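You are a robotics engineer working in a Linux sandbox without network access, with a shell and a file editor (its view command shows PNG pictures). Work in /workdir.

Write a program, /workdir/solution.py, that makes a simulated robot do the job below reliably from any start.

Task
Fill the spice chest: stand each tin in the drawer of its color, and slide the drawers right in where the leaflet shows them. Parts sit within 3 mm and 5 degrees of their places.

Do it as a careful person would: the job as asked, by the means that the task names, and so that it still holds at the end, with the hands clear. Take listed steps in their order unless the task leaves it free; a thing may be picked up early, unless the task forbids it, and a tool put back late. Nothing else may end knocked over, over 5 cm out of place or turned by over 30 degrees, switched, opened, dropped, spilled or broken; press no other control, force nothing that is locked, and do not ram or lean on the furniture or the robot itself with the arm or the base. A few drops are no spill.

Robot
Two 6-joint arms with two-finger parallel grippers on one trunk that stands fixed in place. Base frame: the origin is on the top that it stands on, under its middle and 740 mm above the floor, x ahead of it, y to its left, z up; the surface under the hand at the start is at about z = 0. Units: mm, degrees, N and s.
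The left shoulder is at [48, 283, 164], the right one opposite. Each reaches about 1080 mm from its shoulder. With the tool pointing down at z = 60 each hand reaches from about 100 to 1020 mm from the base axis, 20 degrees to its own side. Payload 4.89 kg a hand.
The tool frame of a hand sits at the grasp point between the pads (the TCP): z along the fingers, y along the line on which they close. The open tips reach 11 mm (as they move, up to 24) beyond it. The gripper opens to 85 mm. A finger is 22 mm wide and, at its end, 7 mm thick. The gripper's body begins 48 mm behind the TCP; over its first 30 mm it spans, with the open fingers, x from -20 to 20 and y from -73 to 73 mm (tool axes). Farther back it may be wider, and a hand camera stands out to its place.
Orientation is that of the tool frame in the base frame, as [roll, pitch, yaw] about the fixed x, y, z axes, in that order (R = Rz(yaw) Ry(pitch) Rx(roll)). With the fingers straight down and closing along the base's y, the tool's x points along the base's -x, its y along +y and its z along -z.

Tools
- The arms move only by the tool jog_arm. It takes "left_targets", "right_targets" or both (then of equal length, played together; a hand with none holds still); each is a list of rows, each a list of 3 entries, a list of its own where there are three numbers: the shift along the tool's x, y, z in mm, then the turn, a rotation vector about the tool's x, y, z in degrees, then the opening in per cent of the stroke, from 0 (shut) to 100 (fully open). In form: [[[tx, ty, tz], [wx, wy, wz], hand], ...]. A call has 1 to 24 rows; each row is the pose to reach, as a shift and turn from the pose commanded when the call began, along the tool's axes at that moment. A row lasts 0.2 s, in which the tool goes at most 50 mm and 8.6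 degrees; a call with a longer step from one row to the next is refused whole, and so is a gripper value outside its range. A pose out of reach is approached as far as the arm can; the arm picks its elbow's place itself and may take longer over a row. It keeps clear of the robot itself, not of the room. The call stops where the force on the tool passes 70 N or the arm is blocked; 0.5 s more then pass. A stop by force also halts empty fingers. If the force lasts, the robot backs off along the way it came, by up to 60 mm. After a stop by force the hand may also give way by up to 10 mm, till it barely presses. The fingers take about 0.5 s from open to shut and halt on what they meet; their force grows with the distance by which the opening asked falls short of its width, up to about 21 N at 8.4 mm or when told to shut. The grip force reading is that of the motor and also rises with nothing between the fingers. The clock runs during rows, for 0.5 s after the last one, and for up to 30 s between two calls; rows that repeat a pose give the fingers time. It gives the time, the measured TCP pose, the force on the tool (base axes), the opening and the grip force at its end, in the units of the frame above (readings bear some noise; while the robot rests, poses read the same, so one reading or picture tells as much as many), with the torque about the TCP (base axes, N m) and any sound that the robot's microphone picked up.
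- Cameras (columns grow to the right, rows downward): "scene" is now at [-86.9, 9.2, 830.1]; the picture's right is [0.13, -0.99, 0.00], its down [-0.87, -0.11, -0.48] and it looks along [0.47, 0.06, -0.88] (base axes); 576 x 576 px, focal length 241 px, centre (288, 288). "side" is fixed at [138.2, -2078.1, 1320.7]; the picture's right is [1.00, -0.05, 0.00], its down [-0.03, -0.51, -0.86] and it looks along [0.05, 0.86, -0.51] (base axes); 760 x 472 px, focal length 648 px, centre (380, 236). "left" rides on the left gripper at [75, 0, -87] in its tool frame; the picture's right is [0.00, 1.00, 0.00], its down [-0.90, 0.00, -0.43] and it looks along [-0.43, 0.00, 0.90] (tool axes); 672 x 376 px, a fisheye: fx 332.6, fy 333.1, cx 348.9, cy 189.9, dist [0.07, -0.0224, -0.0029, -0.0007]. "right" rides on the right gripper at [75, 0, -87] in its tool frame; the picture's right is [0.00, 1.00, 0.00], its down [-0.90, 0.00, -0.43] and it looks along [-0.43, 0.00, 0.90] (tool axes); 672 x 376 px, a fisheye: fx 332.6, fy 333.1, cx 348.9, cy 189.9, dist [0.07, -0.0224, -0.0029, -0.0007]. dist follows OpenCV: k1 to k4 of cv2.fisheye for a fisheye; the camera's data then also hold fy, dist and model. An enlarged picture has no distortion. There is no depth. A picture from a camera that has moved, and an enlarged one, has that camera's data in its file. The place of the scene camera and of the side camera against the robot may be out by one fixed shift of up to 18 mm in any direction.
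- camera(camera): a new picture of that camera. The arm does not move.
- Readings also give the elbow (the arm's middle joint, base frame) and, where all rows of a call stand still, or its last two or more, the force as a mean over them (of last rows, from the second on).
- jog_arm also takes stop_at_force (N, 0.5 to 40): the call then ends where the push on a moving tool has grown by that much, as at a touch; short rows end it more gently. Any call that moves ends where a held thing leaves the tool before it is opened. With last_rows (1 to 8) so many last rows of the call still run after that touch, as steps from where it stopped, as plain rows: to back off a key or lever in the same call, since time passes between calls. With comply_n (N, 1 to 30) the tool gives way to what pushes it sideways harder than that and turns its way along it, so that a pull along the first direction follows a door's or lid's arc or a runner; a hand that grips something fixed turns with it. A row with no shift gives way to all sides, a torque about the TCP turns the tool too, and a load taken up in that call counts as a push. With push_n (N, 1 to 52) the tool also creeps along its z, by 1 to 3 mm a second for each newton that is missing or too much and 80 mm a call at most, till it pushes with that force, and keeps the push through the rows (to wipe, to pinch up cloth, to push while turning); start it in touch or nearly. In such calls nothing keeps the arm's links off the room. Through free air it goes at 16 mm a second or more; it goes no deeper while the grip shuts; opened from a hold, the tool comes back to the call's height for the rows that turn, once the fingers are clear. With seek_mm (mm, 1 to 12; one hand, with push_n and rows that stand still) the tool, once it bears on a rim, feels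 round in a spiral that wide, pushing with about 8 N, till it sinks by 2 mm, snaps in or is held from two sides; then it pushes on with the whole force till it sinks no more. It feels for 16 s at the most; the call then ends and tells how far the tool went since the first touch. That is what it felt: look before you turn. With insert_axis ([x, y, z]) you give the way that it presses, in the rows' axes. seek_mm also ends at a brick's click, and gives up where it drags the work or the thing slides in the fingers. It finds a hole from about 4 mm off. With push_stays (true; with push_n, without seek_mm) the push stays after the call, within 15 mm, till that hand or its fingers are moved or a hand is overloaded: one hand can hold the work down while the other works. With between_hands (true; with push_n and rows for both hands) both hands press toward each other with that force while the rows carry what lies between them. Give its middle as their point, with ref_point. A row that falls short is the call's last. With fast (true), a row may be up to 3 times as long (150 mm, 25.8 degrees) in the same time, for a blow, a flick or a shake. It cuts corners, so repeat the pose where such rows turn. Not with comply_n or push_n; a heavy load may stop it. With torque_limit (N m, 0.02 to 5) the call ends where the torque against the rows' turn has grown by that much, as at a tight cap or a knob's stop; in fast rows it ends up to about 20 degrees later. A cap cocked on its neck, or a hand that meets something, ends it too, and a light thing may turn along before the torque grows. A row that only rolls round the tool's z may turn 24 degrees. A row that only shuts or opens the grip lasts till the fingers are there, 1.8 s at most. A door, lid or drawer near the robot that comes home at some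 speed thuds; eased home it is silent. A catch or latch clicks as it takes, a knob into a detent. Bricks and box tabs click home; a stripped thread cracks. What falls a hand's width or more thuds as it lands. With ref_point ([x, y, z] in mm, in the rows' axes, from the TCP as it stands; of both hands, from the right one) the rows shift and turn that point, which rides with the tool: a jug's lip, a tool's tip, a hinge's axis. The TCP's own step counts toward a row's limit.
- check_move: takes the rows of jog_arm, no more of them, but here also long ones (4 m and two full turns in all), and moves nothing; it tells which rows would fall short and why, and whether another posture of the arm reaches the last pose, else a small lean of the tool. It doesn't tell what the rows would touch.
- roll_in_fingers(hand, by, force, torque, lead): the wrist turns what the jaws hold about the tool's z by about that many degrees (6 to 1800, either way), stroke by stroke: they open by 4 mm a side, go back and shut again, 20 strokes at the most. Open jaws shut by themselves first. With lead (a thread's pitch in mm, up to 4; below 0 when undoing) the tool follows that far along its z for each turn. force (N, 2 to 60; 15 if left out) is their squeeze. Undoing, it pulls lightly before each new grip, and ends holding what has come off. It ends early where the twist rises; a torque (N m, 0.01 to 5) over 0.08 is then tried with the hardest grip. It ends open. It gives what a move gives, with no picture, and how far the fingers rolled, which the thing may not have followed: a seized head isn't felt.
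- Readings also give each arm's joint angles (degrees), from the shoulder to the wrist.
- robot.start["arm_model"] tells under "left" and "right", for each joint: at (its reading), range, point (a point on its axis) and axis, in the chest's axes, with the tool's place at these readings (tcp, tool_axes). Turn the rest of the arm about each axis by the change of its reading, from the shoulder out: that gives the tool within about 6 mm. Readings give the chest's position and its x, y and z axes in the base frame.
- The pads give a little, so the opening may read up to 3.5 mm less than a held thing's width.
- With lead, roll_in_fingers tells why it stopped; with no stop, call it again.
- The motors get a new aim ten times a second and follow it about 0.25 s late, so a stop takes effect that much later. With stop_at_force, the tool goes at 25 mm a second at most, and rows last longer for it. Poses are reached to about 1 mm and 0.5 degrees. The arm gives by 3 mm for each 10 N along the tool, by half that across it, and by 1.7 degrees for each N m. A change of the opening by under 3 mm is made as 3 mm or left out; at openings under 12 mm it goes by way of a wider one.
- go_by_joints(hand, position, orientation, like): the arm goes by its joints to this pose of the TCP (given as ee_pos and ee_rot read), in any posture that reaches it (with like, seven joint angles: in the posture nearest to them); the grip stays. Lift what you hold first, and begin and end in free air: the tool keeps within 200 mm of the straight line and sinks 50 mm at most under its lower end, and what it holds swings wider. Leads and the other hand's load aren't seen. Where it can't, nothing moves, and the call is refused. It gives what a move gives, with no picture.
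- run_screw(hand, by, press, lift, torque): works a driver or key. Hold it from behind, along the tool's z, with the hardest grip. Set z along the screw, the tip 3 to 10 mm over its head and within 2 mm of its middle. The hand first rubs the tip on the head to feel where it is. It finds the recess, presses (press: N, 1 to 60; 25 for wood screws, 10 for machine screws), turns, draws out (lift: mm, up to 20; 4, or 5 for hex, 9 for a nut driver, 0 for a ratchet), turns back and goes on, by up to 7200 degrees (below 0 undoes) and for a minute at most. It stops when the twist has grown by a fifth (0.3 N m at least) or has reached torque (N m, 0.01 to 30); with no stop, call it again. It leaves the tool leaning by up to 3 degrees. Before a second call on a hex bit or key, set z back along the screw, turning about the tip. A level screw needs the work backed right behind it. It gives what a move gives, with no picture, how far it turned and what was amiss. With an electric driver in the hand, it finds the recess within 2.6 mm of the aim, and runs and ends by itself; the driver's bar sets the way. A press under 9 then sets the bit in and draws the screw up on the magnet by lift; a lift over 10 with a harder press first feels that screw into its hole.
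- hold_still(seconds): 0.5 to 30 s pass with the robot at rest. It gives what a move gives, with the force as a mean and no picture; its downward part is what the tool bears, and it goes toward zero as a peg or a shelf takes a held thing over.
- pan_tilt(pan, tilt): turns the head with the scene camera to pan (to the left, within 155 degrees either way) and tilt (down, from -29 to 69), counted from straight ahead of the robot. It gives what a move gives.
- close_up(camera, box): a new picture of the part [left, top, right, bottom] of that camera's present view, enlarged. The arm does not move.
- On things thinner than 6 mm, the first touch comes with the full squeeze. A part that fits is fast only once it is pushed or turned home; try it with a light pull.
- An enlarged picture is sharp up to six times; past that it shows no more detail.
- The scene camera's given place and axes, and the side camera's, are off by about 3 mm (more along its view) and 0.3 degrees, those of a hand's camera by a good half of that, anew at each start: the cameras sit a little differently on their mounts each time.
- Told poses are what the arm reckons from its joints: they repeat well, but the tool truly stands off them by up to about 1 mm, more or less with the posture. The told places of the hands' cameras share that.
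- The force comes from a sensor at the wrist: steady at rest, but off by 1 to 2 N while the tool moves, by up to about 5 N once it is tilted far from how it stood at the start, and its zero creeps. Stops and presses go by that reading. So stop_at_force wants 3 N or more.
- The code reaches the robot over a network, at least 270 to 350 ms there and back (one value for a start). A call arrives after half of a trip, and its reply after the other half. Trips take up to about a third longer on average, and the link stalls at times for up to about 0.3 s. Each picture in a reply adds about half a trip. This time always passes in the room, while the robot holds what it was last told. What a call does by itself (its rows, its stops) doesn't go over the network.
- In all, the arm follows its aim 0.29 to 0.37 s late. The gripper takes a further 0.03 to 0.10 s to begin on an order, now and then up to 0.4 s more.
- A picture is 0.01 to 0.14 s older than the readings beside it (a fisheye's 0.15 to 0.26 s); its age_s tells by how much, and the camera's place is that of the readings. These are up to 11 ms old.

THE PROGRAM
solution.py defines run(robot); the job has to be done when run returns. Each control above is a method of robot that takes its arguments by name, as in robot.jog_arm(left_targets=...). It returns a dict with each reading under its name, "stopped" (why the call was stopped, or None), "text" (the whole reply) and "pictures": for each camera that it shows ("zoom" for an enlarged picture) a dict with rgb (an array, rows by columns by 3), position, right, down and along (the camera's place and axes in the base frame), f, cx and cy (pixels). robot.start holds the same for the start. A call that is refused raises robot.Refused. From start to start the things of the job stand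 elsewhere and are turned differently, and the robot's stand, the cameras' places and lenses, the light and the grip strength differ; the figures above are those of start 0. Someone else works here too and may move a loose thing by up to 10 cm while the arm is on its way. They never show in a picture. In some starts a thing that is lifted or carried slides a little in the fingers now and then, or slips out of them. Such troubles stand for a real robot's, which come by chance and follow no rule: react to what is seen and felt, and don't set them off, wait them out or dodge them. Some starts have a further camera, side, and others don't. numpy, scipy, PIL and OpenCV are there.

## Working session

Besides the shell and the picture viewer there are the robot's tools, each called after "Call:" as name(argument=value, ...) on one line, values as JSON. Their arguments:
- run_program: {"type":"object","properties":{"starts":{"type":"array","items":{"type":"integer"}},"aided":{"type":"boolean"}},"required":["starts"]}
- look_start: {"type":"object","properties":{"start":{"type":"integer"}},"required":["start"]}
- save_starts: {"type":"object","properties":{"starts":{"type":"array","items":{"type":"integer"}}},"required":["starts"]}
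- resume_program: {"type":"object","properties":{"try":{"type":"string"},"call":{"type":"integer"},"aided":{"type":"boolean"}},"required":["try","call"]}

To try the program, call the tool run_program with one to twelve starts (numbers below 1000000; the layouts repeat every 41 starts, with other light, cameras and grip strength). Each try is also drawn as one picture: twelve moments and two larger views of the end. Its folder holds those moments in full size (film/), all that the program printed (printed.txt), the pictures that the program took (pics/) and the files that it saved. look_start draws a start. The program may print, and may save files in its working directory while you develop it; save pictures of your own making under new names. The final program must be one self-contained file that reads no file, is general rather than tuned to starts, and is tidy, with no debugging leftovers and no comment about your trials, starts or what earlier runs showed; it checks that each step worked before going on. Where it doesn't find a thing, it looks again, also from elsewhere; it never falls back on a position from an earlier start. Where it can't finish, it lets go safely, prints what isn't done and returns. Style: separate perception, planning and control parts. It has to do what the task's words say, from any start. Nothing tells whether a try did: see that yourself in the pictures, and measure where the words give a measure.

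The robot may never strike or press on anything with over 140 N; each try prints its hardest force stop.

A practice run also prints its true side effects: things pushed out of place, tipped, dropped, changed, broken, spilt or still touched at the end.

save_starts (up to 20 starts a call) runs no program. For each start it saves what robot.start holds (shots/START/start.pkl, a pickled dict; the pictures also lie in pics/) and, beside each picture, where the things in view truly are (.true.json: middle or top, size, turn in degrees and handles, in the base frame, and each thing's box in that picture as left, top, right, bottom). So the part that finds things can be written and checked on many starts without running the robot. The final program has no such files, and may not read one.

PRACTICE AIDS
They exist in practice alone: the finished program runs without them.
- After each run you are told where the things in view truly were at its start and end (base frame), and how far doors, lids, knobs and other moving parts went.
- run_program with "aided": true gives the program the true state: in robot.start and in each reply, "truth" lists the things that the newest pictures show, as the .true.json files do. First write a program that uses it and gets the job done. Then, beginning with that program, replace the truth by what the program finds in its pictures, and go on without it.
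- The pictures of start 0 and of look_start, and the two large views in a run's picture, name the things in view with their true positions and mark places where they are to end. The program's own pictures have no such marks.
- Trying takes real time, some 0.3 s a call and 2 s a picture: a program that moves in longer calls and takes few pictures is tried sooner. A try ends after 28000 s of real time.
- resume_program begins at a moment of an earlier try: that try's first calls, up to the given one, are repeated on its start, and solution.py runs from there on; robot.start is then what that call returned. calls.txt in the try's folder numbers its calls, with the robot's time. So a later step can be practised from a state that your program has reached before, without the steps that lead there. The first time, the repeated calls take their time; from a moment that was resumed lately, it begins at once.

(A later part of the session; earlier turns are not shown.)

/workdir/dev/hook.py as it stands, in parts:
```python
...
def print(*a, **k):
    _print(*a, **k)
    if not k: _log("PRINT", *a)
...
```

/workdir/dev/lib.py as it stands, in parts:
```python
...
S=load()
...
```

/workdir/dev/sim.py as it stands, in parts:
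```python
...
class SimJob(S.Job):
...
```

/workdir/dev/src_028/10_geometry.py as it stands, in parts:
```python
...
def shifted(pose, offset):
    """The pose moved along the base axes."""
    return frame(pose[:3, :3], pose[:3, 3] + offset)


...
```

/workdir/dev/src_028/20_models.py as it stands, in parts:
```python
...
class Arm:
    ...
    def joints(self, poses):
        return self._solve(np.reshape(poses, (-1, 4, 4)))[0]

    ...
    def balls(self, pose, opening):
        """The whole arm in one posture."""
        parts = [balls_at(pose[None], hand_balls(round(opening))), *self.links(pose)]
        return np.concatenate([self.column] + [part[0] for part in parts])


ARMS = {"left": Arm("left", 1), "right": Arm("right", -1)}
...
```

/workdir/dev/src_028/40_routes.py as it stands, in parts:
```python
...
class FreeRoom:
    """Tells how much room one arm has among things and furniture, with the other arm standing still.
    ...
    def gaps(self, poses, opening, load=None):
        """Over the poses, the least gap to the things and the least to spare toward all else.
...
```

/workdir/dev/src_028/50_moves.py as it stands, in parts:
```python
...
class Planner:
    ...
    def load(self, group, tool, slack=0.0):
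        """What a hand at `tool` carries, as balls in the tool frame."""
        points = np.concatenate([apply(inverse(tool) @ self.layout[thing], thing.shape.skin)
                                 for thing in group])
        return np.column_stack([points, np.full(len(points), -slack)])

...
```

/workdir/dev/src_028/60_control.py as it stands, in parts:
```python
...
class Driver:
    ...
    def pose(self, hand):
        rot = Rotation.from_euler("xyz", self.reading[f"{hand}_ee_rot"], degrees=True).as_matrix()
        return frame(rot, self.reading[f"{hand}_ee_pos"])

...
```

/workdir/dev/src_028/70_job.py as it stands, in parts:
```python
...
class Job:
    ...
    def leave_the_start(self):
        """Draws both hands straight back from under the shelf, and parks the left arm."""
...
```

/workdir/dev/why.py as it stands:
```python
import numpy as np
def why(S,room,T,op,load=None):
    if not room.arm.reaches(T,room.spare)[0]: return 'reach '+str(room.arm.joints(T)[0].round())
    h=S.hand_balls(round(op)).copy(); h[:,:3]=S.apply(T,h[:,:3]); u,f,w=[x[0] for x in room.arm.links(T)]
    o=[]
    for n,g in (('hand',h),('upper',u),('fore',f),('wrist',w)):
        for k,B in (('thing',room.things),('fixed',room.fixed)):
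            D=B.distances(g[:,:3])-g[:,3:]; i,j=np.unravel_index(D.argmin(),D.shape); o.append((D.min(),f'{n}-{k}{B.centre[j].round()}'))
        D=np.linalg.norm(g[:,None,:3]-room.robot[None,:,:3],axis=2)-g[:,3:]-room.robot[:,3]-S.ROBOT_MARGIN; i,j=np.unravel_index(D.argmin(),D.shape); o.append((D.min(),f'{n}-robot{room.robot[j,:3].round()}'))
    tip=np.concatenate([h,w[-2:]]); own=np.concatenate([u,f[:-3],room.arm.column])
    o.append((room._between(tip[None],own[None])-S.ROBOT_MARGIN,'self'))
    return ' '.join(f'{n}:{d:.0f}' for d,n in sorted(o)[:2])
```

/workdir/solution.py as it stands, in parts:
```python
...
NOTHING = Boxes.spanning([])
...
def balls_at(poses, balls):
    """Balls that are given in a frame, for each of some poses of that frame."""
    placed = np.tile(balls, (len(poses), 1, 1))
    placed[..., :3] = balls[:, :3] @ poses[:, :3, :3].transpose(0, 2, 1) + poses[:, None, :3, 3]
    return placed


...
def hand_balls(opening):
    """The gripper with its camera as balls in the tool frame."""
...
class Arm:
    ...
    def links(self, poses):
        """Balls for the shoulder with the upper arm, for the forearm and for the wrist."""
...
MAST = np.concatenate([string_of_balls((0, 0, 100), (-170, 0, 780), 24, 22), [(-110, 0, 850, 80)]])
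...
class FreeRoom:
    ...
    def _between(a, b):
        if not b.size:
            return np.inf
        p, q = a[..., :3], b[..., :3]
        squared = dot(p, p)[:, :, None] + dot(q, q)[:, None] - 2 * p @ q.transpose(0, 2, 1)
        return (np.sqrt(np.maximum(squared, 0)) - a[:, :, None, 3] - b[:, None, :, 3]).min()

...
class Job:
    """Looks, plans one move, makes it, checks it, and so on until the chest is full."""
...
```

```bash
cd /workdir; cat src/70_job.py
```

```text
# ======================================================================================
# The job
# ======================================================================================

WIDE_BOX, NEAR_BOX = (124, 0, 574, 250), (149, 20, 549, 376)
HOME_WITHIN = 1.8
# How far a tin may stand off the middle of its tray; each new attempt is judged a little more mildly.
FIRST_PLAY, MORE_PLAY = 1.5, 0.3
CORRECTION_LIMIT = np.array([1.5, 0.9, 0])
MOVES_PER_COLOUR, ROUNDS, MOST_KNOCKS, MOST_DEAD_ENDS, MOST_FUMBLES = 18, 2, 3, 2, 3
# Rows of places above the top, as (x, z), from which it is searched.
SEARCH_ROWS = ((215, 352), (215, 352), (300, 270), (170, 280))


@contextlib.contextmanager
def reporting(subject, kind=Trouble):
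    """Tells of a trouble and lets the job go on."""
    try:
        yield
    except kind as trouble:
        print(f"{subject}: {trouble}.")


class Job:
    """Looks, plans one move, makes it, checks it, and so on until the chest is full."""

    def __init__(self, robot):
        self.driver, self.scene = Driver(robot), Scene()
        pictures = robot.start["pictures"]
        self.cameras = {hand: Camera(inverse(self.driver.pose(hand)) @ told_pose(pictures[hand]))
                        for hand in ARMS}
        self.hand, self.grip, self.fumbles = "right", None, 0
        self.begin_afresh()

    def begin_afresh(self):
        """Forgets the attempts so far. `correction` shifts the hand, in its own axes, as it seats a tin."""
        self.mishaps, self.play, self.correction = [], FIRST_PLAY, np.zeros(3)

    @property
    def tool(self):
        return self.driver.pose(self.hand)

    def planner(self, under_way=True):
        if self.scene.held:
            self.scene.put(self.scene.held, self.tool @ inverse(self.grip.tool))
        return Planner(self.scene, self.hand, self.grip, 0.0 if under_way else FINGER_MARGIN, self.mishaps)

    def next_move(self, colour):
        """The next move, or None; a hold with which things keep going wrong leads nowhere."""
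        if self.fumbles > MOST_FUMBLES:
            return None
        return (self.planner(under_way=False).next_move(colour, self.play)
                or self.planner().next_move(colour, self.play))

    # ----- going about

    def room(self, hand, spare):
        scene, other_arm = self.scene, self.driver.balls(OTHER[hand])
        if scene.room_origin is None:
            furniture = unseen_surroundings(self.driver.balls("left"))
            return FreeRoom(ARMS[hand], UNSEEN_WORK, furniture, other_arm, spare)
        things = scene.hulls(scene.moving(scene.held, None) if scene.held else {})
        return FreeRoom(ARMS[hand], things, surroundings(scene.room_origin), other_arm, spare)

    def path_to(self, goal, hand=None, spare=0.0):
        hand, plan = hand or self.hand, self.planner()
        load = plan.load(plan.group(self.scene.held), self.tool) if self.scene.held else None
        return self.room(hand, spare).route(self.driver.pose(hand), goal, self.driver.opening(hand), load)

    def travel(self, goal, hand=None):
        path = self.path_to(goal, hand) or self.path_to(goal, hand, spare=-2.0)
        if path is None:
            raise Trouble("there is no free way for the arm")
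        self.follow(path, hand, step=30 if self.scene.held else 44)

    def follow(self, path, hand=None, **how):
        stopped = self.driver.follow(hand or self.hand, path, **how)
        self.check_grip()
        if stopped:
            self.driver.knocks += bool(self.driver.reading["stopped"])
            raise Trouble(f"the arm was stopped on its way: {stopped}")

    def go(self, *poses, step=25, **guards):
        self.follow(Leg.chain(self.tool, *poses), step=step, **guards)

    def feel_to(self, pose, step, force):
        """Goes gently toward a pose until something is touched; tells how much of the way is left."""
        way = unit((pose - self.tool)[:3, 3])
        self.driver.move(self.hand, pose, step, stop_at_force=force)
        self.check_grip()
        return (pose - self.tool)[:3, 3] @ way

    def check_grip(self):
        held = self.scene.held
        if held and self.driver.opening(self.hand) < max(self.grip.width - 8, 2):
            self.let_go(self.grip.width + 18)
            self.lose(held)
            raise Trouble(f"the {held.name} slipped out of the fingers")

    def let_go(self, opening):
        self.planner()
        self.scene.held, self.grip, self.fumbles = None, None, 0
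        self.driver.set_opening(self.hand, opening)

    def lose(self, thing):
        """Notes that a thing lies somewhere below where it was."""
        self.scene.put(thing, shifted(thing.pose, min(0, 45 - thing.middle[2]) * Z))
        for each in self.scene.moving(thing, None):
            each.lost = True

    def use(self, hand):
        """Parks the arm that is out if the other one is wanted."""
        if hand != self.hand:
            self.travel(PARKED[self.hand])
            self.hand = hand
        if self.cameras[hand].board_tone is None:
            self.survey([self.scene.chest.pose[1, 3]])

    def leave_the_start(self):
        """Draws both hands straight back from under the shelf, and parks the left arm."""
        for hand in ARMS:
            self.driver.set_opening(hand, FULL_OPENING)
        for hand in sorted(ARMS, key=lambda hand: self.driver.pose(hand)[0, 3]):
            pose = self.driver.pose(hand)
            alone = FreeRoom(ARMS[hand], NOTHING, NOTHING, self.driver.balls(OTHER[hand]))
            ends = [shifted(pose, (x - pose[0, 3]) * X) for x in range(230, int(pose[0, 3]), 20)]
            ends.sort(key=lambda end: end[0, 3] - 4 * min(alone.clearance(end, FULL_OPENING), 10))
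            paths = (Leg.chain(pose, end) for end in ends)
            path = next((path for path in paths if alone.allows(path, FULL_OPENING)), None)
            if path:
                self.follow(path, hand)
        if self.path_to(PARKED["left"], "left") is None:
            self.travel(PARKED["right"], "right")
        self.travel(PARKED["left"], "left")

    # ----- looking

    def view(self, box, masked=None):
        """A picture from where the hand is, with the robot and the `masked` thing left out."""
        balls = [MAST, MAST_FOOT_BALLS] + [self.driver.balls(hand) for hand in ARMS]
        if masked:
            middle = apply(self.tool @ inverse(self.grip.tool), masked.shape.middle)
            balls.append([(*middle, masked.shape.size)])
        return View(self.driver.close_up(self.hand, box), self.cameras[self.hand], np.concatenate(balls))

    def look(self, *focus):
        """Measures these things, and what the hand holds, from where the hand is."""
        view, held = self.view(NEAR_BOX), self.scene.held
        if held:
            self.scene.put(held, view.tool @ inverse(self.grip.tool))
        self.scene.update([view], (*focus, held))
        if held:
            self.grip = Grasp(inverse(held.pose) @ view.tool, self.grip.width)

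    def survey(self, ys, x=215, z=352):
        """Looks down on the top from a row of places; a hand's first pictures also set up its camera."""
        camera, views = self.cameras[self.hand], []
        if not self.scene.held:
            self.driver.set_opening(self.hand, FULL_OPENING)
        for y in ys:
            path = next(filter(None, (self.path_to(pointing_down(x + ahead, y, z - ahead / 2))
                                      for ahead in (0, 40, -40, 80))), None)
            if path:
                self.follow(path)
                views.append(self.view(WIDE_BOX, masked=self.scene.held))
        if views and camera.board_tone is None:
            camera.offset, camera.board_tone = find_eye_offset(views), find_board_tone(views)
        if views:
            self.planner()
            self.scene.update(views)

    def look_near(self, thing):
        x, y, _ = thing.middle
        with reporting("Looking"):
            self.survey([y - 45, y + 45], x=np.clip(x + 20, 190, 330), z=260)

    def look_all_over(self, x, z, change_hands):
        with reporting("Looking"):
            if change_hands and not self.scene.held:
                self.travel(PARKED[self.hand])
                self.hand = OTHER[self.hand]
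            self.survey(60 + ARMS[self.hand].side * np.array([240, 80, -80, -270]), x, z)

    def find(self, things):
        """Looks for lost things near where they were, then all over; tells whether all are found."""
        def lost():
            return [thing for thing in (self.scene.board, self.scene.chest, *things) if thing.lost]

        for thing in lost():
            if thing.lost and thing.pose is not None:
                self.look_near(thing)
        for number, (x, z) in enumerate(SEARCH_ROWS):
            if lost():
                self.look_all_over(x, z, change_hands=number > 0)
        for thing in lost():
            print(f"The {thing.name} was not found.")
        return not lost()

    def inspect_bay(self, colour):
        """Measures the chest, and the drawer if it is there, from close before the bay."""
        self.driver.set_opening(self.hand, FULL_OPENING)
        self.travel(self.scene.bay(colour) @ pointing_down(-25, 0, 115))
        self.look(self.scene.chest, *[self.scene.drawers[colour]] * (self.scene.way_left(colour) is not None))

    # ----- the moves

    def fetch(self, move):
        """Picks the thing up, unless it turns out to lie otherwise than the move was planned for."""
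        thing, grasp, planned = move.thing, move.grasp, move.thing.pose
        way = self.planner().way_to_take(thing, self.hand, grasp)
        if way is None:
            return
        self.driver.set_opening(self.hand, way.opening)
        self.travel(slid(way.poses[-1], -HOVER * Z))
        group, load = self.planner().group(thing), self.load_of(thing)
        self.look(*group)
        plan = self.planner()
        if thing.lost or not close(planned, thing.pose, 9, 7) or self.load_of(thing) not in (load, "centred"):
            return
        way = plan.way_to_take(thing, self.hand, grasp)
        if way is None or not plan.way_to_deliver(move):
            return
        tool = way.poses[-1]
        self.driver.set_opening(self.hand, way.opening)
        self.go(slid(tool, -(HOVER - 10) * Z))
        if self.feel_to(tool, step=4, force=6) > 4:
            self.back_off()
            raise Trouble(f"the fingers met something on their way down to the {thing.name}")
        self.driver.set_opening(self.hand, 0)
        if not -5 < self.driver.opening(self.hand) - grasp.width < 3:
            self.driver.set_opening(self.hand, way.opening)
            self.back_off()
            raise Trouble(f"the fingers did not close on the {thing.name} as they should")
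        self.scene.held, self.grip = thing, grasp.as_taken(inverse(thing.pose) @ self.tool)
        self.go(*way.poses[1::-1])

    def load_of(self, thing):
        """Whether a thing is empty, or has a tin in it that is centred or off centre."""
        if not self.scene.riders(thing):
            return "empty"
        return "off centre" if self.scene.off_centre(thing.colour) > self.play else "centred"

    def back_off(self):
        self.go(slid(self.tool, -HOVER * Z))

    def deliver(self, move):
        """Brings the held thing to its goal, measuring both at two stops on the way in."""
        self.travel(self.fresh_way(move).poses[0])
        planned, anchors = move.target, [move.anchor] if move.anchor else []
        self.look(*anchors)
        way = self.fresh_way(move)
        if not close(planned, move.target, 9, 7):
            return
        above = shifted(way.poses[1], 45 * Z)
        self.go(above)
        if self.feel_to(way.poses[1], step=5, force=6) > 2.5:
            self.go(above, step=10)
            raise Trouble(f"the {move.thing.name} met something on its way down")
        try:
            self.look()
            way = self.fresh_way(move)
            self.go(way.poses[1])
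            height = self.touch_down(way.poses[2])
            if move.anchor is self.scene.chest:
                self.slide_in(*(shifted(pose, (height + 1.4) * Z) for pose in way.poses[2:]))
        except Trouble:
            self.go(way.poses[1], above, step=10)
            raise
        self.let_go(way.opening)
        self.back_off()
        self.look(*self.planner().group(move.thing), *anchors)
        if move.anchor in self.scene.parts and self.scene.loaded(move.thing.colour):
            miss = self.scene.miss(move.thing.colour) @ self.tool[:3, :3]
            self.correction = np.clip(self.correction - 0.7 * miss, -CORRECTION_LIMIT, CORRECTION_LIMIT)
        self.play += MORE_PLAY * self.scene.loaded(move.thing.colour)

    def touch_down(self, pose):
        """Lowers the held thing until it bears on something; tells how far above the pose that is."""
        height = self.feel_to(shifted(pose, -OVERSHOOT * Z), step=2.5, force=4) - OVERSHOOT
        if height > 3:
            raise Trouble(f"the {self.scene.held.name} did not come down as far as it should")
        return height

    def slide_in(self, mouth, inside):
        """Lifts the held drawer just off the ledge and takes it into its bay as far as the fingers go."""
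        self.go(mouth)
        if self.feel_to(inside, step=2.5, force=6) > 5:
            self.go(mouth, step=10)
            raise Trouble(f"the {self.scene.held.name} did not go in")
        self.feel_to(shifted(self.tool, -2 * Z), step=2.5, force=4)

    def fresh_way(self, move):
        move.grasp = self.grip
        if move.anchor is self.scene.chest and not self.scene.loaded(move.thing.colour):
            raise Trouble(f"the tin is not in the {move.thing.name}")
        way = None if move.anchor and move.anchor.lost else self.planner().way_to_deliver(move)
        if way is None:
            raise Trouble(f"the {move.thing.name} cannot go where it was meant to")
        if move.anchor in self.scene.parts:
            way.poses = [slid(pose, self.correction) for pose in way.poses]
        return way

    def push_home(self, push, way):
        self.driver.set_opening(self.hand, 0)
        self.travel(way.poses[0])
        if self.feel_to(way.poses[1], step=5, force=6) > 2.5:
            self.back_off()
            raise Trouble(f"the fingers met something before the {push.thing.name}")
        short = self.feel_to(way.poses[2], step=2.5, force=5)
        bay = self.scene.bay(push.thing.colour)
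        self.scene.put(push.thing, slid(bay, -max(short - OVERSHOOT, 0) * X))
        self.go(shifted(self.tool, -10 * bay[:3, 0]), shifted(self.tool, -10 * bay[:3, 0] + HOVER * Z))
        self.inspect_bay(push.thing.colour)

    def make(self, move):
        """Makes a move, and keeps in mind where the hand was to go if that goes wrong."""
        with reporting(move.thing.name.capitalize()):
            self.use(move.hand)
            if isinstance(move, Push):
                way = self.planner().way_to_push(move)
                if way:
                    with self.aiming_at(way.poses[-1]):
                        self.push_home(move, way)
                return
            if not self.scene.held and move.thing.pose is not None:
                with self.aiming_at(move.thing.pose @ move.grasp.tool):
                    if move.anchor is self.scene.chest:
                        self.inspect_bay(move.thing.colour)
                    self.fetch(move)
            if self.scene.held:
                with self.aiming_at(move.target @ self.grip.tool):
                    self.deliver(move)

    @contextlib.contextmanager
    def aiming_at(self, tool):
        try:
            yield
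        except Trouble:
            self.mishaps.append((self.hand, tool))
            self.fumbles += self.scene.held is not None
            raise

    # ----- the whole

    def done(self, colour):
        left = self.scene.way_left(colour)
        return (self.scene.loaded(colour) and not self.scene.drawers[colour].lost
                and left is not None and left < HOME_WITHIN)

    def fill(self, colour):
        """Makes moves until the drawer of this colour is filled and in, or none is left to try."""
        self.begin_afresh()
        pair, dead_ends = [self.scene.drawers[colour], self.scene.tins[colour]], 0
        for _ in range(MOVES_PER_COLOUR):
            if self.done(colour):
                return
            if self.driver.knocks > MOST_KNOCKS:
                raise Trouble("the arm keeps meeting something")
            if not self.find(pair) and not self.scene.overturned(colour):
                return
            move = self.next_move(colour)
            if move:
                self.make(move)
                if move.thing not in pair:
                    self.find([move.thing])
                continue
            print(f"No way was found to go on with the {colour} drawer.")
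            dead_ends += 1
            if dead_ends > MOST_DEAD_ENDS:
                return
            self.take_stock(pair, change_hands=dead_ends > 1)

    def take_stock(self, things, change_hands):
        """Frees the hand and looks anew, at these things and all round, in case any was misjudged."""
        self.set_down()
        self.look_all_over(*SEARCH_ROWS[0], change_hands)
        for thing in things:
            if thing.pose is not None:
                self.look_near(thing)

    def set_down(self):
        """Puts down what the hand holds: in a free place or, failing that, right where it is."""
        for _ in range(3):
            move = self.scene.held and self.planner().put_aside(self.scene.held)
            if move:
                self.make(move)
        if self.scene.held:
            self.feel_to(shifted(self.tool, -self.tool[2, 3] * Z), step=5, force=5)
            self.let_go(self.grip.width + 10)
            self.back_off()

    def check_chest(self):
        """Takes the hand clear of the chest and looks over all drawers that are in."""
        self.driver.set_opening(self.hand, FULL_OPENING)
        self.travel(self.scene.chest.pose @ pointing_down(-20, 0, 190))
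        self.look(*self.scene.riders(self.scene.chest))

    def run(self):
        self.leave_the_start()
        self.find(self.scene.parts)
        if self.scene.chest.lost:
            raise Trouble("the chest was not found")
        for _ in range(ROUNDS):
            for colour in LEAFLET:
                self.fill(colour)
                self.set_down()
            self.check_chest()
            if all(map(self.done, LEAFLET)):
                break
        self.travel(self.scene.chest.pose @ pointing_down(-80, 0, 330))


def run(robot):
    job = Job(robot)
    with reporting("Gave up", Exception):
        job.run()
    with reporting("Letting go", Exception):
        job.set_down()
    open_steps = [colour for colour in LEAFLET if not job.done(colour)]
    print(f"Not done: {', '.join(open_steps)}." if open_steps else "All five drawers are filled and in.")
```

```bash
cd /workdir; cat src/00_head.py src/10_geometry.py; cat dev/leave2.py; python3 -c "
import pickle
s=pickle.load(open('shots/6050/start.pkl','rb'))
for k,v in s.items():
    if k not in('pictures','arm_model','text','truth'): print(k,v)
"
```

```text
"""Fill the spice chest: each tin into the drawer of its colour, each drawer into its bay.

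The file has five parts: geometry, models, perception, planning and control; the job
itself is put together from them at the end. Units are mm, degrees and N. A pose is a
4 x 4 matrix in the robot's base frame.
"""
import contextlib
import copy
import functools
import itertools
from dataclasses import dataclass, field

import cv2
import numpy as np
from numpy.lib.stride_tricks import sliding_window_view
from scipy.spatial.transform import Rotation


# ======================================================================================
# Geometry
# ======================================================================================

X, Y, Z = np.eye(3)


def unit(v):
    return v / (np.sqrt(dot(v, v))[..., None] + 1e-12)


def dot(a, b):
    return np.einsum("...i,...i->...", a, b)


def turn(vector):
    """Rotation matrix of a rotation vector in degrees."""
    return Rotation.from_rotvec(np.asarray(vector, float), degrees=True).as_matrix()


def turn_vector(rot):
    return Rotation.from_matrix(rot).as_rotvec(degrees=True)


def frame(rot=None, pos=(0, 0, 0)):
    pose = np.eye(4)
    pose[:3, 3] = pos
    if rot is not None:
        pose[:3, :3] = rot
    return pose


def inverse(pose):
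    return frame(pose[:3, :3].T, -pose[:3, :3].T @ pose[:3, 3])


def apply(pose, points):
    return np.asarray(points, float) @ pose[:3, :3].T + pose[:3, 3]


def shifted(pose, offset):
    """The pose moved along the base axes."""
    return frame(pose[:3, :3], pose[:3, 3] + offset)


def slid(pose, offset):
    """The pose moved along its own axes."""
    return pose @ frame(pos=offset)


def swivelled(pose, vector, pivot):
    """The pose turned about a point."""
    return frame(turn(vector), pivot) @ frame(pos=-pivot) @ pose


def heading(pose):
    return np.degrees(np.arctan2(pose[1, 0], pose[0, 0]))


def tilt(pose):
    return np.degrees(np.arccos(np.clip(pose[2, 2], -1, 1)))


def apart(a, b):
    """Distance and angle between two poses."""
    cosine = (np.trace(a[:3, :3].T @ b[:3, :3]) - 1) / 2
    return np.linalg.norm(a[:3, 3] - b[:3, 3]), np.degrees(np.arccos(np.clip(cosine, -1, 1)))


def close(a, b, distance, angle):
    return bool(np.all(np.less(apart(a, b), (distance, angle))))


def least_turn(a, b):
    """The smallest rotation that takes direction a to direction b."""
    axis = np.cross(a, b)
    return turn(unit(axis) * np.degrees(np.arctan2(np.linalg.norm(axis), a @ b)))


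def lattice(*axes):
    return np.stack(np.meshgrid(*axes, indexing="ij"), -1).reshape(-1, len(axes)).astype(float)


class Boxes:
    """A set of oriented boxes."""

    def __init__(self, centre, axes, half):
        self.centre, self.axes, self.half = centre, axes, half

    @classmethod
    def spanning(cls, spans):
        """From rows that begin (x0, x1, y0, y1, z0, z1)."""
        ends = np.array([s[:6] for s in spans], float).reshape(-1, 3, 2)
        axes = np.tile(np.eye(3), (len(ends), 1, 1))
        return cls(ends.mean(2), axes, np.abs(ends[..., 1] - ends[..., 0]) / 2)

    @classmethod
    def joined(cls, sets):
        sets = [cls.spanning([])] + list(sets)
        return cls(*(np.concatenate([getattr(s, name) for s in sets])
                     for name in ("centre", "axes", "half")))

    def at(self, pose):
        return Boxes(apply(pose, self.centre), pose[:3, :3] @ self.axes, self.half)

    def grown(self, margin):
        return Boxes(self.centre, self.axes, self.half + margin)

    def where(self, keep):
        return Boxes(self.centre[keep], self.axes[keep], self.half[keep])

    def _local(self, points):
        """Points in the frame of each box: (points, boxes, 3)."""
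        flat = points @ self.axes.transpose(1, 0, 2).reshape(3, -1)
        return flat.reshape(len(points), -1, 3) - np.einsum("bi,bij->bj", self.centre, self.axes)

    def distances(self, points):
        """Signed distance from each point to each box."""
        out = np.abs(self._local(points)) - self.half
        deepest = np.maximum(np.maximum(out[..., 0], out[..., 1]), out[..., 2])
        out = np.maximum(out, 0)
        return np.sqrt(dot(out, out)) + np.minimum(deepest, 0)

    def distance(self, points):
        if not len(self.centre) or not len(points):
            return np.full(len(points), np.inf)
        return self.distances(points).min(1)

    def sight(self, eye, points):
        """For the rays from the eye through the points: is a box met before the point, or at all?"""
        if not len(self.centre) or not len(points):
            return np.zeros((2, len(points)), bool)
        start = self._local(eye[None])
        way = self._local(points) - start + 1e-9
        a, b = (-self.half - start) / way, (self.half - start) / way
        low, high = np.minimum(a, b), np.maximum(a, b)
        enter = np.maximum(np.maximum(low[..., 0], low[..., 1]), low[..., 2])
        leave = np.minimum(np.minimum(high[..., 0], high[..., 1]), high[..., 2])
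        met = (enter < leave) & (leave > 0)
        return (met & (enter < 1)).any(1), met.any(1)


NOTHING = Boxes.spanning([])

import sys,os; sys.path.insert(0,'/workdir/dev')
from leave import *
bad=0; tot=0
for seed in range(int(sys.argv[1]),int(sys.argv[2])):
    rs=np.random.RandomState(seed); n=N[rs.randint(len(N))]; j=SimJob(n); r=j.fake.r
    for h in S.ARMS: r[h+'_ee_pos']=list(np.array(r[h+'_ee_pos'])+rs.uniform(-1,1,3)*(45,45,25))
    j.driver.reading=r
    if min(S.FreeRoom(S.ARMS[h],S.NOTHING,S.NOTHING,j.driver.balls(S.OTHER[h])).clearance(j.driver.pose(h),85) for h in S.ARMS)<-5: continue
    p=[np.round(r[h+'_ee_pos']).tolist() for h in S.ARMS]; tot+=1; seen=[]
    j.scene.update=lambda v,f=(): seen.append(len(v))
    try: j.leave_the_start(); j.survey(60-np.array([240,80,-80,-270])); s='' if seen==[4] else str(seen)
    except S.Trouble as e: s=str(e)
    if s: bad+=1; print(seed,n,p,[j.driver.pose(h)[:3,3].round().tolist() for h in S.ARMS],s,flush=True)
print(bad,tot)
stopped None
time_s 0.0
left_ee_pos [152.3, 663.5, 325.2]
left_ee_rot [180.0, 0.0, -180.0]
left_ft_force [0.0, 0.0, 0.0]
left_torque [0.0, 0.0, 0.0]
left_gripper_width 85.0
left_finger_force 0.2
left_joint angles [-100.1, -38.2, 0.0, 118.0, 79.9, 90.0, -100.1]
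left_elbow [112.8, 162.8, 498.0]
right_ee_pos [385.3, 47.8, 348.9]
right_ee_rot [179.9, 0.0, 180.0]
right_ft_force [0.0, 0.0, 0.0]
right_torque [0.0, 0.0, 0.0]
right_gripper_width 85.0
right_finger_force 0.0
right_joint angles [41.5, 8.3, 0.0, 80.7, 89.1, 89.9, 41.5]
right_elbow [101.8, -374.1, 584.8]
chest position [0.0, 0.1, 164.0]
chest axes [[1.0, 0.0004, 0.0], [-0.0004, 1.0, 0.0], [0.0, 0.0, 1.0]]
```

```bash
cd /workdir; cat src/20_models.py; cat dev/leave.py dev/fake.py; ls dev shots | tr '\n' ' '
```

```text
# ======================================================================================
# Models: the parts, the leaflet's plan and the robot
# ======================================================================================

class Shape:
    """A rigid thing made of boxes, each given as (x0, x1, y0, y1, z0, z1, edge radius).

    `faces` are flat-sided and give the edges that pictures are matched against; `trim` only
    hides things and takes up room. `hull` is the coarse form that has to be kept clear.
    """

    def __init__(self, faces, trim=(), hull=None, spacing=3.0):
        self.faces = Boxes.spanning(faces)
        self.trim = Boxes.spanning(trim)
        self.boxes = Boxes.joined([self.faces, self.trim])
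        self.hull = Boxes.joined([Boxes.spanning(hull or faces), self.trim])
        self.corners = np.concatenate([c + h * lattice(*[(-1, 1)] * 3)
                                       for c, h in zip(self.hull.centre, self.hull.half)])
        self.low, self.high = self.corners.min(0), self.corners.max(0)
        self.middle = (self.low + self.high) / 2
        self.size = np.linalg.norm(self.high - self.low) / 2
        self.spacing, self.girth = spacing, 1.45 * (self.high - self.low).sum()
        self.skin = np.concatenate([self.corners, self._box_edges(self.hull, 10.0)[0]])
        self._find_edges(np.array([f[6] for f in faces], float), spacing)

    @staticmethod
    def _box_edges(boxes, spacing):
        """Points along all box edges, the two face normals there, and their boxes' numbers."""
        rows = []
        for index, (centre, half) in enumerate(zip(boxes.centre, boxes.half)):
            for axis, sign_a, sign_b in itertools.product(range(3), (-1, 1), (-1, 1)):
                along, a, b = np.roll(np.eye(3), -axis, 0) * [[1], [sign_a], [sign_b]]
                count = max(1, round(2 * half[axis] / spacing))
                for share in (np.arange(count) + 0.5) / count * 2 - 1:
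                    rows.append([*(centre + (a + b + share * along) * half), *a, *b, index])
        rows = np.array(rows)
        return rows[:, :3], rows[:, 3:6], rows[:, 6:9], rows[:, 9].astype(int)

    def _find_edges(self, radii, spacing):
        """Keeps the box edges that are edges of the whole thing, outer or inner."""
        points, a, b, index = self._box_edges(self.faces, spacing)

        def filled(direction):
            return self.boxes.distance(points + 0.2 * direction) < 0

        past_a, past_b, past_both = filled(a - b), filled(b - a), filled(a + b)
        outer = ~(past_a | past_b | past_both)
        inner = past_both & (past_a ^ past_b)
        a = np.where((inner & past_a)[:, None], -a, a)
        b = np.where((inner & past_b)[:, None], -b, b)
        keep = outer | inner
        self.radius = (radii[index] * outer)[keep]
        self.normal_a, self.normal_b, self.outer = a[keep], b[keep], outer[keep]
        self.spine = points[keep] - self.radius[:, None] * (self.normal_a + self.normal_b)
        self.tangent = np.cross(self.normal_a, self.normal_b)


# All parts have z up and x along the way that the drawers slide in. A tin's origin is the
# middle of its foot, a drawer's the middle of the lower back edge of its front plate, and the
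# chest's lies under the middle of the front of its plinth.
TIN_LENGTH, TIN_WIDTH, TIN_HEIGHT, TIN_DIAGONAL = 54.0, 38.0, 44.0, 56.5
TIN = Shape([(-26.7, 26.7, -18.7, 18.7, 0, 38.4, 2.0), (-27, 27, -19, 19, 38.4, 44, 1.5)],
            hull=[(-27, 27, -19, 19, 0, 44)])

TRAY_LENGTH, TRAY_WIDTH, TRAY_HEIGHT = 65.8, 49.8, 21.8
PLATE_THICKNESS, PLATE_SIZE = 6.8, 57.0
KNOB_REACH, KNOB_HEIGHT = 23.0, 22.0
TIN_SEAT, TIN_PLAY = frame(pos=(31, 0, 4)), np.array([3.5, 1.5, 0])
# A tin is stood a little deep in its tray, to allow for lagging while the drawer is pushed.
TIN_AIM = slid(TIN_SEAT, 0.5 * X)
# How a tin that falls into a tray comes to rest: seated, rolled between the side walls, or up on the back wall.
TIN_LODGINGS = [TIN_SEAT] + [frame(turn(lean), middle) @ frame(pos=-TIN.middle) for lean, middle in (
    (54 * X, (33, 0, 31)), (-54 * X, (33, 0, 31)), (-23 * Y, (34, 0, 34.5)))]
_PLATE = (-6.8, 0, -28.5, 28.5, 0, 57, 1.0)
_TRAY = [(0, 61.8, 20.9, 24.9, 0, 21.8, 0.4), (0, 61.8, -24.9, -20.9, 0, 21.8, 0.4),
         (61.8, 65.8, -22.2, 22.2, 0, 21.8, 0.4), (0, 61.8, -20.9, 20.9, 0, 4, 0)]
_KNOB = [(-23, -15, -7, 7, 15, 29), (-15, -6.8, -4, 4, 18, 26)]
_TRAY_CORNERS = [(61.8, 63.8, -24.3, 24.3, 0, 21.8)]
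DRAWER = Shape([_PLATE] + _TRAY, _KNOB + _TRAY_CORNERS,
               hull=[_PLATE, (0, 65.8, -24.9, 24.9, 0, 21.8)])
FULL_DRAWER = Shape([_PLATE, *_TRAY, (4, 58, -19, 19, 4, 48, 1.5)], _KNOB + _TRAY_CORNERS,
                    hull=[_PLATE, (0, 65.8, -24.9, 24.9, 0, 21.8), (2, 60, -20, 20, 4, 48)])

BAY_PITCH, POST_WIDTH, BAY_HEIGHT = 63.5, 11.6, 51.3


def _tier(front, floor, bays):
    """The posts and the back wall of one row of bays."""
    middles, half, top = (np.arange(bays + 1) - bays / 2) * BAY_PITCH, POST_WIDTH / 2, floor + BAY_HEIGHT
    return ([(front, 156, y - half, y + half, floor, top, 1.0) for y in middles]
            + [(front + 72, 156, middles[0] + half, middles[-1] - half, floor, top, 0)])


CHEST = Shape([(1, 156, -111.6, 111.6, 0, 28, 1.0), (38.6, 156, -103.6, 103.6, 79.3, 91.2, 1.0),
               (78.6, 156, -72, 72, 142.5, 153, 1.0)] + _tier(39.8, 28, 3) + _tier(79.8, 91.2, 2),
              trim=[(146, 156, -70, 70, 153, 166), (146, 156, -40, 40, 166, 186)], spacing=4.0)
BAYS = {"lower left": (38.6, BAY_PITCH, 28), "lower middle": (38.6, 0, 28),
        "lower right": (38.6, -BAY_PITCH, 28),
        "upper left": (78.6, BAY_PITCH / 2, 91.2), "upper right": (78.6, -BAY_PITCH / 2, 91.2)}

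# The leaflet's steps in their order.
LEAFLET = {"red": "lower left", "yellow": "lower middle", "blue": "lower right",
           "green": "upper left", "cream": "upper right"}

BOARD_THICKNESS = 14.0
BOARD = Shape([(-160, 160, -380, 380, 0, BOARD_THICKNESS, 0.5)], spacing=12.0)

FULL_OPENING, FINGER_WIDTH = 85.0, 22.0


# The two finger pads of a fully open hand, in the tool frame.
PADS = Shape([(-x, x, side * y0, side * y1, z0, z1, 0.1) for side in (-1, 1)
              for x, y0, y1, z0, z1 in ((11, 42.4, 44, -26.3, 7.5), (11.3, 44, 49, -26.3, 7.1),
                                        (6, 42.4, 49, 7.5, 11))], spacing=1.5)


def tip_reach(opening):
    """How far the fingertips reach beyond the tool point; they swing forward as they close."""
    return np.sqrt(57.15 ** 2 - (opening / 2 - 5) ** 2) - 32.3


def string_of_balls(a, b, radius, count):
    """Balls (x, y, z, radius) in a row from a to b; a and b may be arrays of points."""
    centres = np.moveaxis(np.linspace(a, b, count), 0, -2)
    return np.concatenate([centres, np.full(centres.shape[:-1] + (1,), radius)], -1)


def balls_at(poses, balls):
    """Balls that are given in a frame, for each of some poses of that frame."""
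    placed = np.tile(balls, (len(poses), 1, 1))
    placed[..., :3] = balls[:, :3] @ poses[:, :3, :3].transpose(0, 2, 1) + poses[:, None, :3, 3]
    return placed


@functools.cache
def hand_balls(opening):
    """The gripper with its camera as balls in the tool frame."""
    y, tip = opening / 2, tip_reach(opening)
    crank = (49 + 0.12 * opening, -63 - 0.28 * opening)
    finger = [string_of_balls((x, y + 3.3, tip - 3), (x, y + 3.3, tip - 35), 3.4, 7)
              for x in (-8, 0, 8)]
    for side in (-1, 1):
        finger += [string_of_balls((5 * side, y + 9.5, tip - 10), (5 * side, y + 9.5, tip - 40), 3.6, 5),
                   string_of_balls((6 * side, y + 10, tip - 47), (6 * side, y + 24, tip - 51), 8.5, 2),
                   string_of_balls((6 * side, y + 25, tip - 60), (6 * side, crank[0] + 4, crank[1]), 8.5, 3),
                   string_of_balls((13 * side, y + 7.5, tip - 44.5), (13 * side, 13, -77), 6.7, 7)]
    finger = np.concatenate(finger)
    rim = [(26 * np.cos(a), 26 * np.sin(a), -114, 13) for a in np.arange(8) * np.pi / 4]
    return np.concatenate([
        finger, finger * (1, -1, 1, 1), rim,
        string_of_balls((0, -14, -68), (0, 14, -68), 20, 2),
        string_of_balls((0, -24, -88), (0, 24, -88), 20, 3),
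        string_of_balls((0, 0, -138), (0, 0, -213), 41, 4),
        string_of_balls((-43, -9, -94), (-43, 9, -94), 14, 2),
        string_of_balls((-43, -9, -112), (-43, 9, -112), 14, 2),
        [(52, 0, -117, 11), (81, 0, -100, 21)]])


class Arm:
    """Kinematics and bulk of one arm; `side` is 1 for the left one and -1 for the right one."""

    UPPER, FORE, SHOULDER_OFFSET, WRIST_OFFSET, WRIST, TOOL = 425., 392., 138., 134., 100., 242.
    LOW = np.array([-165, -90, 14, -60, 25, -170])
    HIGH = np.array([165, 105, 159, 265, 155, 170])

    def __init__(self, name, side):
        self.name, self.side = name, side
        self.base = np.array([60, 420 * side, 164.0])
        self.column = np.concatenate([
            string_of_balls(self.base - 120 * Z, self.base + 10 * Z, 74, 5),
            [(*self.base[:2], 0, 82)]])

    def _solve(self, poses):
        s, tool_x, tool_z = self.side, poses[:, :3, 0], poses[:, :3, 2]
        centre = poses[:, :3, 3] - self.TOOL * tool_z - self.base
        with np.errstate(invalid="ignore"):
            swing = (np.arctan2(centre[:, 1], centre[:, 0])
                     + s * np.arcsin(self.WRIST_OFFSET / np.hypot(centre[:, 0], centre[:, 1])))
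            out = np.stack([np.cos(swing), np.sin(swing), 0 * swing], -1)
            left = np.cross(Z, out)
            link = unit(np.cross(tool_z, left))
            wrist = centre - self.WRIST * link
            u, v = dot(wrist, out), wrist[:, 2]
            elbow = np.arccos((u * u + v * v - self.UPPER ** 2 - self.FORE ** 2)
                              / (2 * self.UPPER * self.FORE))
        lift = np.arctan2(u, v) - np.arctan2(self.FORE * np.sin(elbow),
                                             self.UPPER + self.FORE * np.cos(elbow))
        joints = np.degrees([-s * swing, lift, elbow,
                             lift + elbow + np.arctan2(link[:, 2], dot(link, out)),
                             np.arccos(np.clip(-s * dot(tool_z, left), -1, 1)),
                             s * np.arctan2(dot(tool_x, np.cross(tool_z, link)), -dot(tool_x, link))])
        knee = self.UPPER * (np.sin(lift)[:, None] * out + np.cos(lift)[:, None] * Z)
        return joints.T, -s * left, self.base + knee, self.base + wrist, self.base + centre

    def joints(self, poses):
        return self._solve(np.reshape(poses, (-1, 4, 4)))[0]

    def reaches(self, poses, spare):
        """Which poses leave each joint `spare` degrees, and a stretched elbow four times as many."""
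        joints, low = self.joints(poses), self.LOW + spare * np.array([1, 1, 4, 1, 1, 1])
        return ((joints > low) & (joints < self.HIGH - spare)).all(1)

    def links(self, poses):
        """Balls for the shoulder with the upper arm, for the forearm and for the wrist."""
        _, inward, knee, wrist, centre = self._solve(np.reshape(poses, (-1, 4, 4)))
        offset = self.SHOULDER_OFFSET * inward
        upper = [string_of_balls(self.base + 0.4 * offset, self.base + 1.05 * offset, 64, 3),
                 string_of_balls(self.base + offset, knee + offset, 53, 10)]
        fore = [string_of_balls(knee + offset, knee, 62, 3),
                string_of_balls(knee, wrist - 0.92 * offset, 46, 9)]
        hand = [string_of_balls(wrist - offset, wrist + 0.1 * offset, 45, 4),
                string_of_balls(wrist, centre, 45, 3)]
        return [np.concatenate(part, 1) for part in (upper, fore, hand)]

    def balls(self, pose, opening):
        """The whole arm in one posture."""
        parts = [balls_at(pose[None], hand_balls(round(opening))), *self.links(pose)]
        return np.concatenate([self.column] + [part[0] for part in parts])


ARMS = {"left": Arm("left", 1), "right": Arm("right", -1)}

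# The mast between the arms, with the head camera on top, and its foot.
MAST = np.concatenate([string_of_balls((0, 0, 100), (-170, 0, 780), 24, 22), [(-110, 0, 850, 80)]])
MAST_FOOT = Boxes.spanning([(-50, 50, -50, 50, 0, 85), (-120, 76, -29, 29, 80, 104)])
MAST_FOOT_BALLS = np.array([(0, 0, 15, 50), (45, 0, 90, 30)])


def pointing_down(x, y, z, yaw=0.0):
    """Tool pose with the fingers straight down; at yaw 0 the camera is on the robot's side."""
    return frame(turn(yaw * Z) @ np.diag([-1.0, 1, -1]), (x, y, z))

import sys,os; sys.path.insert(0,'/workdir/dev')
from sim import *
N=sorted(int(x) for x in os.listdir('/workdir/shots') if x.isdigit())
if __name__=='__main__':
  for n in N:
    j=SimJob(n); st=j.fake.start; c=j.T['chest','wood'][:3,3]; s=''
    try: j.leave_the_start()
    except S.Trouble as e: s=str(e)
    print(n,(c[:2]+(78,0)).round().astype(int).tolist(),np.round(st['left_ee_pos']).astype(int).tolist(),np.round(st['right_ee_pos']).astype(int).tolist(),round(st['left_ee_rot'][2])%360,round(st['right_ee_rot'][2])%360,'->',[round(j.driver.pose(h)[0,3]) for h in S.ARMS],s)
import pickle,numpy as np
from scipy.spatial.transform import Rotation
class Fake:
    "kinematic stand-in that checks row limits"
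    class Refused(Exception): pass
    def __init__(s,n):
        s.start=pickle.load(open(f'/workdir/shots/{n}/start.pkl','rb')); s.r=dict(s.start); s.calls=0; s.rows=0
    def jog_arm(s,**k):
        for h in('left','right'):
            rows=k.get(h+'_targets')
            if not rows: continue
            assert len(rows)<=24
            p=np.zeros(3);R=Rotation.identity()
            for t,w,o in rows:
                W=Rotation.from_rotvec(w,degrees=True)
                assert np.linalg.norm(np.array(t)-p)<=50 and np.degrees((R.inv()*W).magnitude())<=8.6,(t,p,np.degrees((R.inv()*W).magnitude()))
                p=np.array(t);R=W
            R0=Rotation.from_euler('xyz',s.r[h+'_ee_rot'],degrees=True)
            s.r=dict(s.r); s.r[h+'_ee_pos']=list(np.array(s.r[h+'_ee_pos'])+R0.apply(p)); s.r[h+'_ee_rot']=list((R0*R).as_euler('xyz',degrees=True)); s.r[h+'_gripper_width']=o*.85
            s.rows+=len(rows)
        s.calls+=1
        return s.r
    def close_up(s,**k): return {'pictures':{'zoom':{}}}
dev: chq.py collect.py d1.py d2.py d3.py d4.py d5.py d6.py dims.py dims2.py dims3.py dims_edges.py drops.py drops2.py drops3.py ed.py ex1.py ex2.py explore_base.py fake.py final_021.py final_024.py final_028.py first.py held.py hook.py hook_drop.py hook_drop2.py intray.py jumps.py kin.py kin0.py leave.py leave2.py lib.py lodged.py pads.py pfit.py probe.py raw.py regress.py rep.py seat.py seat2.py seat3.py seat4.py sheet.py sim.py simn.py simr.py src_024 src_025 src_028 stat1.py tboard.py theld.py top.py tray_false.py tray_true.py trep.py tsurvey.py util.py why.py  shots: 0 1 10 11 12 13 14 15 16 17 18 19 2 20 21 22 23 24 25 26 27 28 29 3 30 31 32 33 34 35 36 37 38 39 4 40 41 42 5 5001 5002 5003 5004 5005 5006 5007 5008 5009 5010 5011 5012 5013 5014 5015 5016 5017 5018 5019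 5020 6 6050 7 8 82 9 
```

View /workdir/runs/029_start6050/pics/000_side.png

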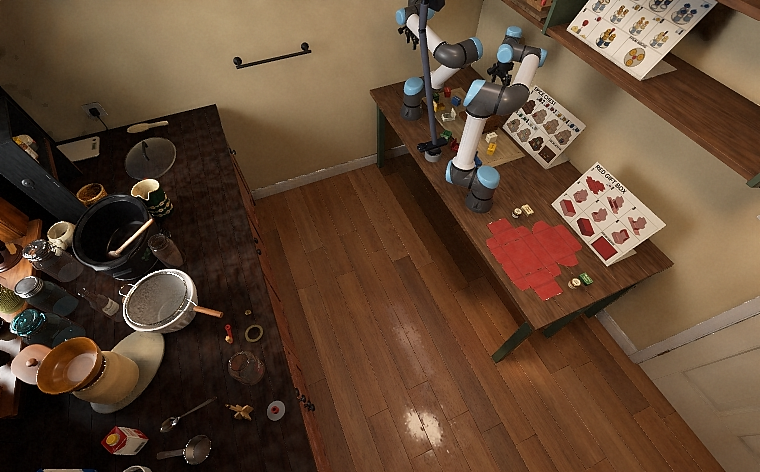

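```bash
cd /workdir; cat dev/sim.py | head -80; cat > /tmp/r.py <<'E'
import sys; sys.path.insert(0,'/workdir/dev')
from leave import *
j=SimJob(6050); d=j.driver
for h in S.ARMS: print(h,S.ARMS[h].joints(d.pose(h)).round(1))
p=d.pose('right'); alone=S.FreeRoom(S.ARMS['right'],S.NOTHING,S.NOTHING,d.balls('left'))
for x in range(385,200,-15):
    q=S.shifted(p,(x-p[0,3])*S.X); print(x,alone.gaps(q,85).round(1))
f=j.follow
def fol(path,hand=None,**k):
    print('follow',hand,[l.end[:3,3].round().tolist() for l in path]); return f(path,hand,**k)
j.follow=fol
try: j.leave_the_start()
except S.Trouble as e: print(e)
E
python3 /tmp/r.py; cat dev/probe.py
```

```text
"offline run of the job: kinematic robot, perfect perception"
import sys,time; sys.path.insert(0,'/workdir/dev')
from lib import *
from fake import Fake
from why import why
def true_poses(n):
    T=truth_things(shot(n)[1]); o={}
    for k,(sh,p,t) in T.items():
        if t:
            c=S.apply(p,sh.middle)
            if t>80: R=p[:3,:3]@S.turn(90*S.X)
            else:
                b=T['board','board'][1]; d=c-b[:3,3]
                ax=-S.Y if 160-abs(d[0])<380-abs(d[1]) else -np.sign(d[1])*S.X
                R=S.turn(t*ax)@p[:3,:3]
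            p=S.frame(R,c-R@sh.middle)
            B=S.BOARD.boxes.at(T['board','board'][1]); p=S.shifted(p,10*S.Z)
            while min(B.distance(S.apply(p,sh.skin)).min(),S.apply(p,sh.skin)[:,2].min())>0: p=S.shifted(p,-.2*S.Z)
        o[k]=p
    return o
class SimJob(S.Job):
    def __init__(s,n,poses=None):
        s.fake=Fake(n); super().__init__(s.fake); s.T=poses or true_poses(n); s.log=[]; s.pics=0
        jog=s.fake.jog_arm; so=s.driver.set_opening; s.worst=99; s.want=0
        s.true_room=S.surroundings(s.T['chest','wood'][:3,3]*(1,1,0))
        def jog2(**k):
            r=jog(**k); r['stopped']=None
            for h in S.ARMS:
                if h+'_targets' in k and k[h+'_targets'][-1][2]==0: r[h+'_gripper_width']=s.want
            return r
        s.fake.jog_arm=jog2
    def view(s,box,masked=None):
        s.pics+=1; s.cameras[s.hand].board_tone=0
        return types.SimpleNamespace(tool=s.tool)
    def fetch(s,m):
        s.want=m.grasp.width; return super().fetch(m)
    def push_home(s,m,way):
        s.want=0; return super().push_home(m,way)
    def make(s,m):
        if isinstance(m,S.Push): s.log.append('P'+m.hand[0])
        else:
            k={None:'stage',s.scene.chest:'ins'}.get(m.anchor,'seat')
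            odd=m.grasp.cost>1 or S.lean(m.target@m.grasp.tool)>1
            s.log.append(f"{k}:{m.thing.colour[0]}{m.thing.name.split()[1][0]}{m.hand[0].upper()}"+(f"(w{m.grasp.width:.0f},c{m.grasp.cost:.0f},l{S.lean(m.target@m.grasp.tool):.0f})" if odd else ''))
        super().make(m)
    def go_all(s):
        sc=s.scene
        def update(views,focus=()):
            for th in sc.things:
                if th.pose is None: th.pose=s.T['board' if th is sc.board else 'chest' if th is sc.chest else th.name.split()[1],th.colour]
                th.lost=False
            sc.room_origin=s.T['board','board'][:3,3]*(1,1,0)
        sc.update=update; s.run()
if __name__=='__main__':
    S.MOVES_PER_COLOUR=9; S.OVERSHOOT=0; S.ROUNDS=1
    seen=set()
    def pr(*a):
        if (n,a) not in seen: seen.add((n,a)); print('  ',n,*a)
    S.print=pr
    for n in map(int,sys.argv[1:]):
        t0=time.time(); j=SimJob(n)
        try: j.go_all()
        except S.Trouble as e: print(n,'TROUBLE',e)
        print(n,'OK' if j.scene.chest.pose is not None and all(j.done(c) for c in S.LEAFLET) else 'FAIL',round(time.time()-t0),'s calls',j.fake.calls,'pics',j.pics,' '.join(x for x in j.log if x[0]!='P' and not(x[:3] in('ins','sea') and x[-1] in 'RL'))[:150],flush=True)
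left [[-100.2  -38.2  118.    79.9   90.  -100.2]]
right [[41.6  8.3 80.8 89.2 89.9 41.6]]
385 [30. 30.]
370 [30. 30.]
355 [30. 30.]
340 [30. 30.]
325 [30.  27.7]
310 [30. 19.]
295 [30.  11.7]
280 [30.   6.2]
265 [30.   2.6]
250 [30.   1.2]
235 [30.   1.2]
220 [30.   0.5]
205 [30.  -4.6]
follow right [[230.0, 48.0, 349.0]]
follow right [[150.0, -60.0, 380.0], [0.0, -190.0, 715.0]]
follow left [[330.0, 427.0, 300.0], [0.0, 190.0, 715.0]]

def run(robot):
    import pickle, time
    job = Job(robot); job.leave_the_start(); job.find([])
    d = job.driver; rs = np.random.RandomState(1); out = []
    for hand in ("right", "left"):
        job.use(hand); arm = ARMS[hand]
        job.travel(pointing_down(280, 0, 330)); d.set_opening(hand, 68)
        other = d.balls(OTHER[hand]); room = FreeRoom(arm, NOTHING, NOTHING, other); here = d.pose(hand)
        t0 = time.time(); n = 0
        while n < 900 and time.time() - t0 < 400:
            p = np.array([rs.uniform(30, 230), rs.uniform(-520, 520) if rs.rand() < .7 else rs.uniform(-110, 110), rs.uniform(15, 70) if rs.rand() < .7 else rs.uniform(70, 160)])
            ln = 0 if rs.rand() < .25 else rs.uniform(0, 52)
            T = frame(turn(ln * (turn(rs.uniform(0, 360) * Z) @ X)) @ pointing_down(0, 0, 0, rs.uniform(0, 360))[:3, :3], p)
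            g = room.gaps(T, 68)[1]
            if not -45 < g < 5: continue
            A = shifted(T, np.array([rs.uniform(0, 90), rs.uniform(-50, 50), rs.uniform(0, 120)]))
            if room.gaps(A, 68)[1] < 25: continue
            j = arm.joints([here, A]); spin = arm.side * (np.diff(j[:, 5]) - np.diff(j[:, 0]))[0]
            a, b = here[:3, 3], A[:3, 3]
            path = Leg.through(here, A, np.array([a, a, (b[0] + 40, b[1], 250), b, b]), spin)
            ps = np.concatenate([leg.sampled(150, 60)[1:] for leg in path])
            if room.gaps(np.concatenate([leg.sampled(40, 20) for leg in path]), 68)[1] < 12: continue
            if not arm.reaches(Leg(A, T).sampled(10, 5)).all(): continue
            back = inverse(here)
            rows = [[s[:3, 3].tolist(), turn_vector(s[:3, :3]).tolist(), 80.0] for s in back @ np.concatenate([ps, T[None]])]
            try: r = robot.check_move(**{f"{hand}_targets": rows})["text"]
            except robot.Refused as e: r = "REFUSED " + str(e)
            out.append(dict(hand=hand, A=A, T=T, n=len(rows), text=r, other=d.pose(OTHER[hand]))); n += 1
        pickle.dump(out, open("probe.pkl", "wb")); print(hand, n, time.time() - t0)
```

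```bash
cd /workdir; cat src/*.py > solution.py; cat >> solution.py <<'E'


def run(robot):
    job = Job(robot); d = job.driver
    p = d.pose("right")
    for x in (330, 300, 280, 260, 230):
        print(x, robot.check_move(right_targets=[[[float(p[0, 3] - x), 0, 0], [0, 0, 0], 100]])["text"][:400])
    try:
        job.leave_the_start()
    except Trouble as e:
        print(e)
    print(d.reading["text"][:1500])
    alone = FreeRoom(ARMS["right"], NOTHING, NOTHING, d.balls("left"))
    print(alone.gaps(d.pose("right"), 85))
    a = ARMS["right"]; pose = d.pose("right")
    L = ARMS["left"]; lp = d.pose("left")
    for n, part in zip(("hand", "upper", "fore", "wrist"), [balls_at(pose[None], hand_balls(85)), *a.links(pose)]):
        print(n, [round(FreeRoom._between(part, o), 1) for o in [balls_at(lp[None], hand_balls(85)), *L.links(lp), MAST[None]]])
E
```

```text
(no output)
```

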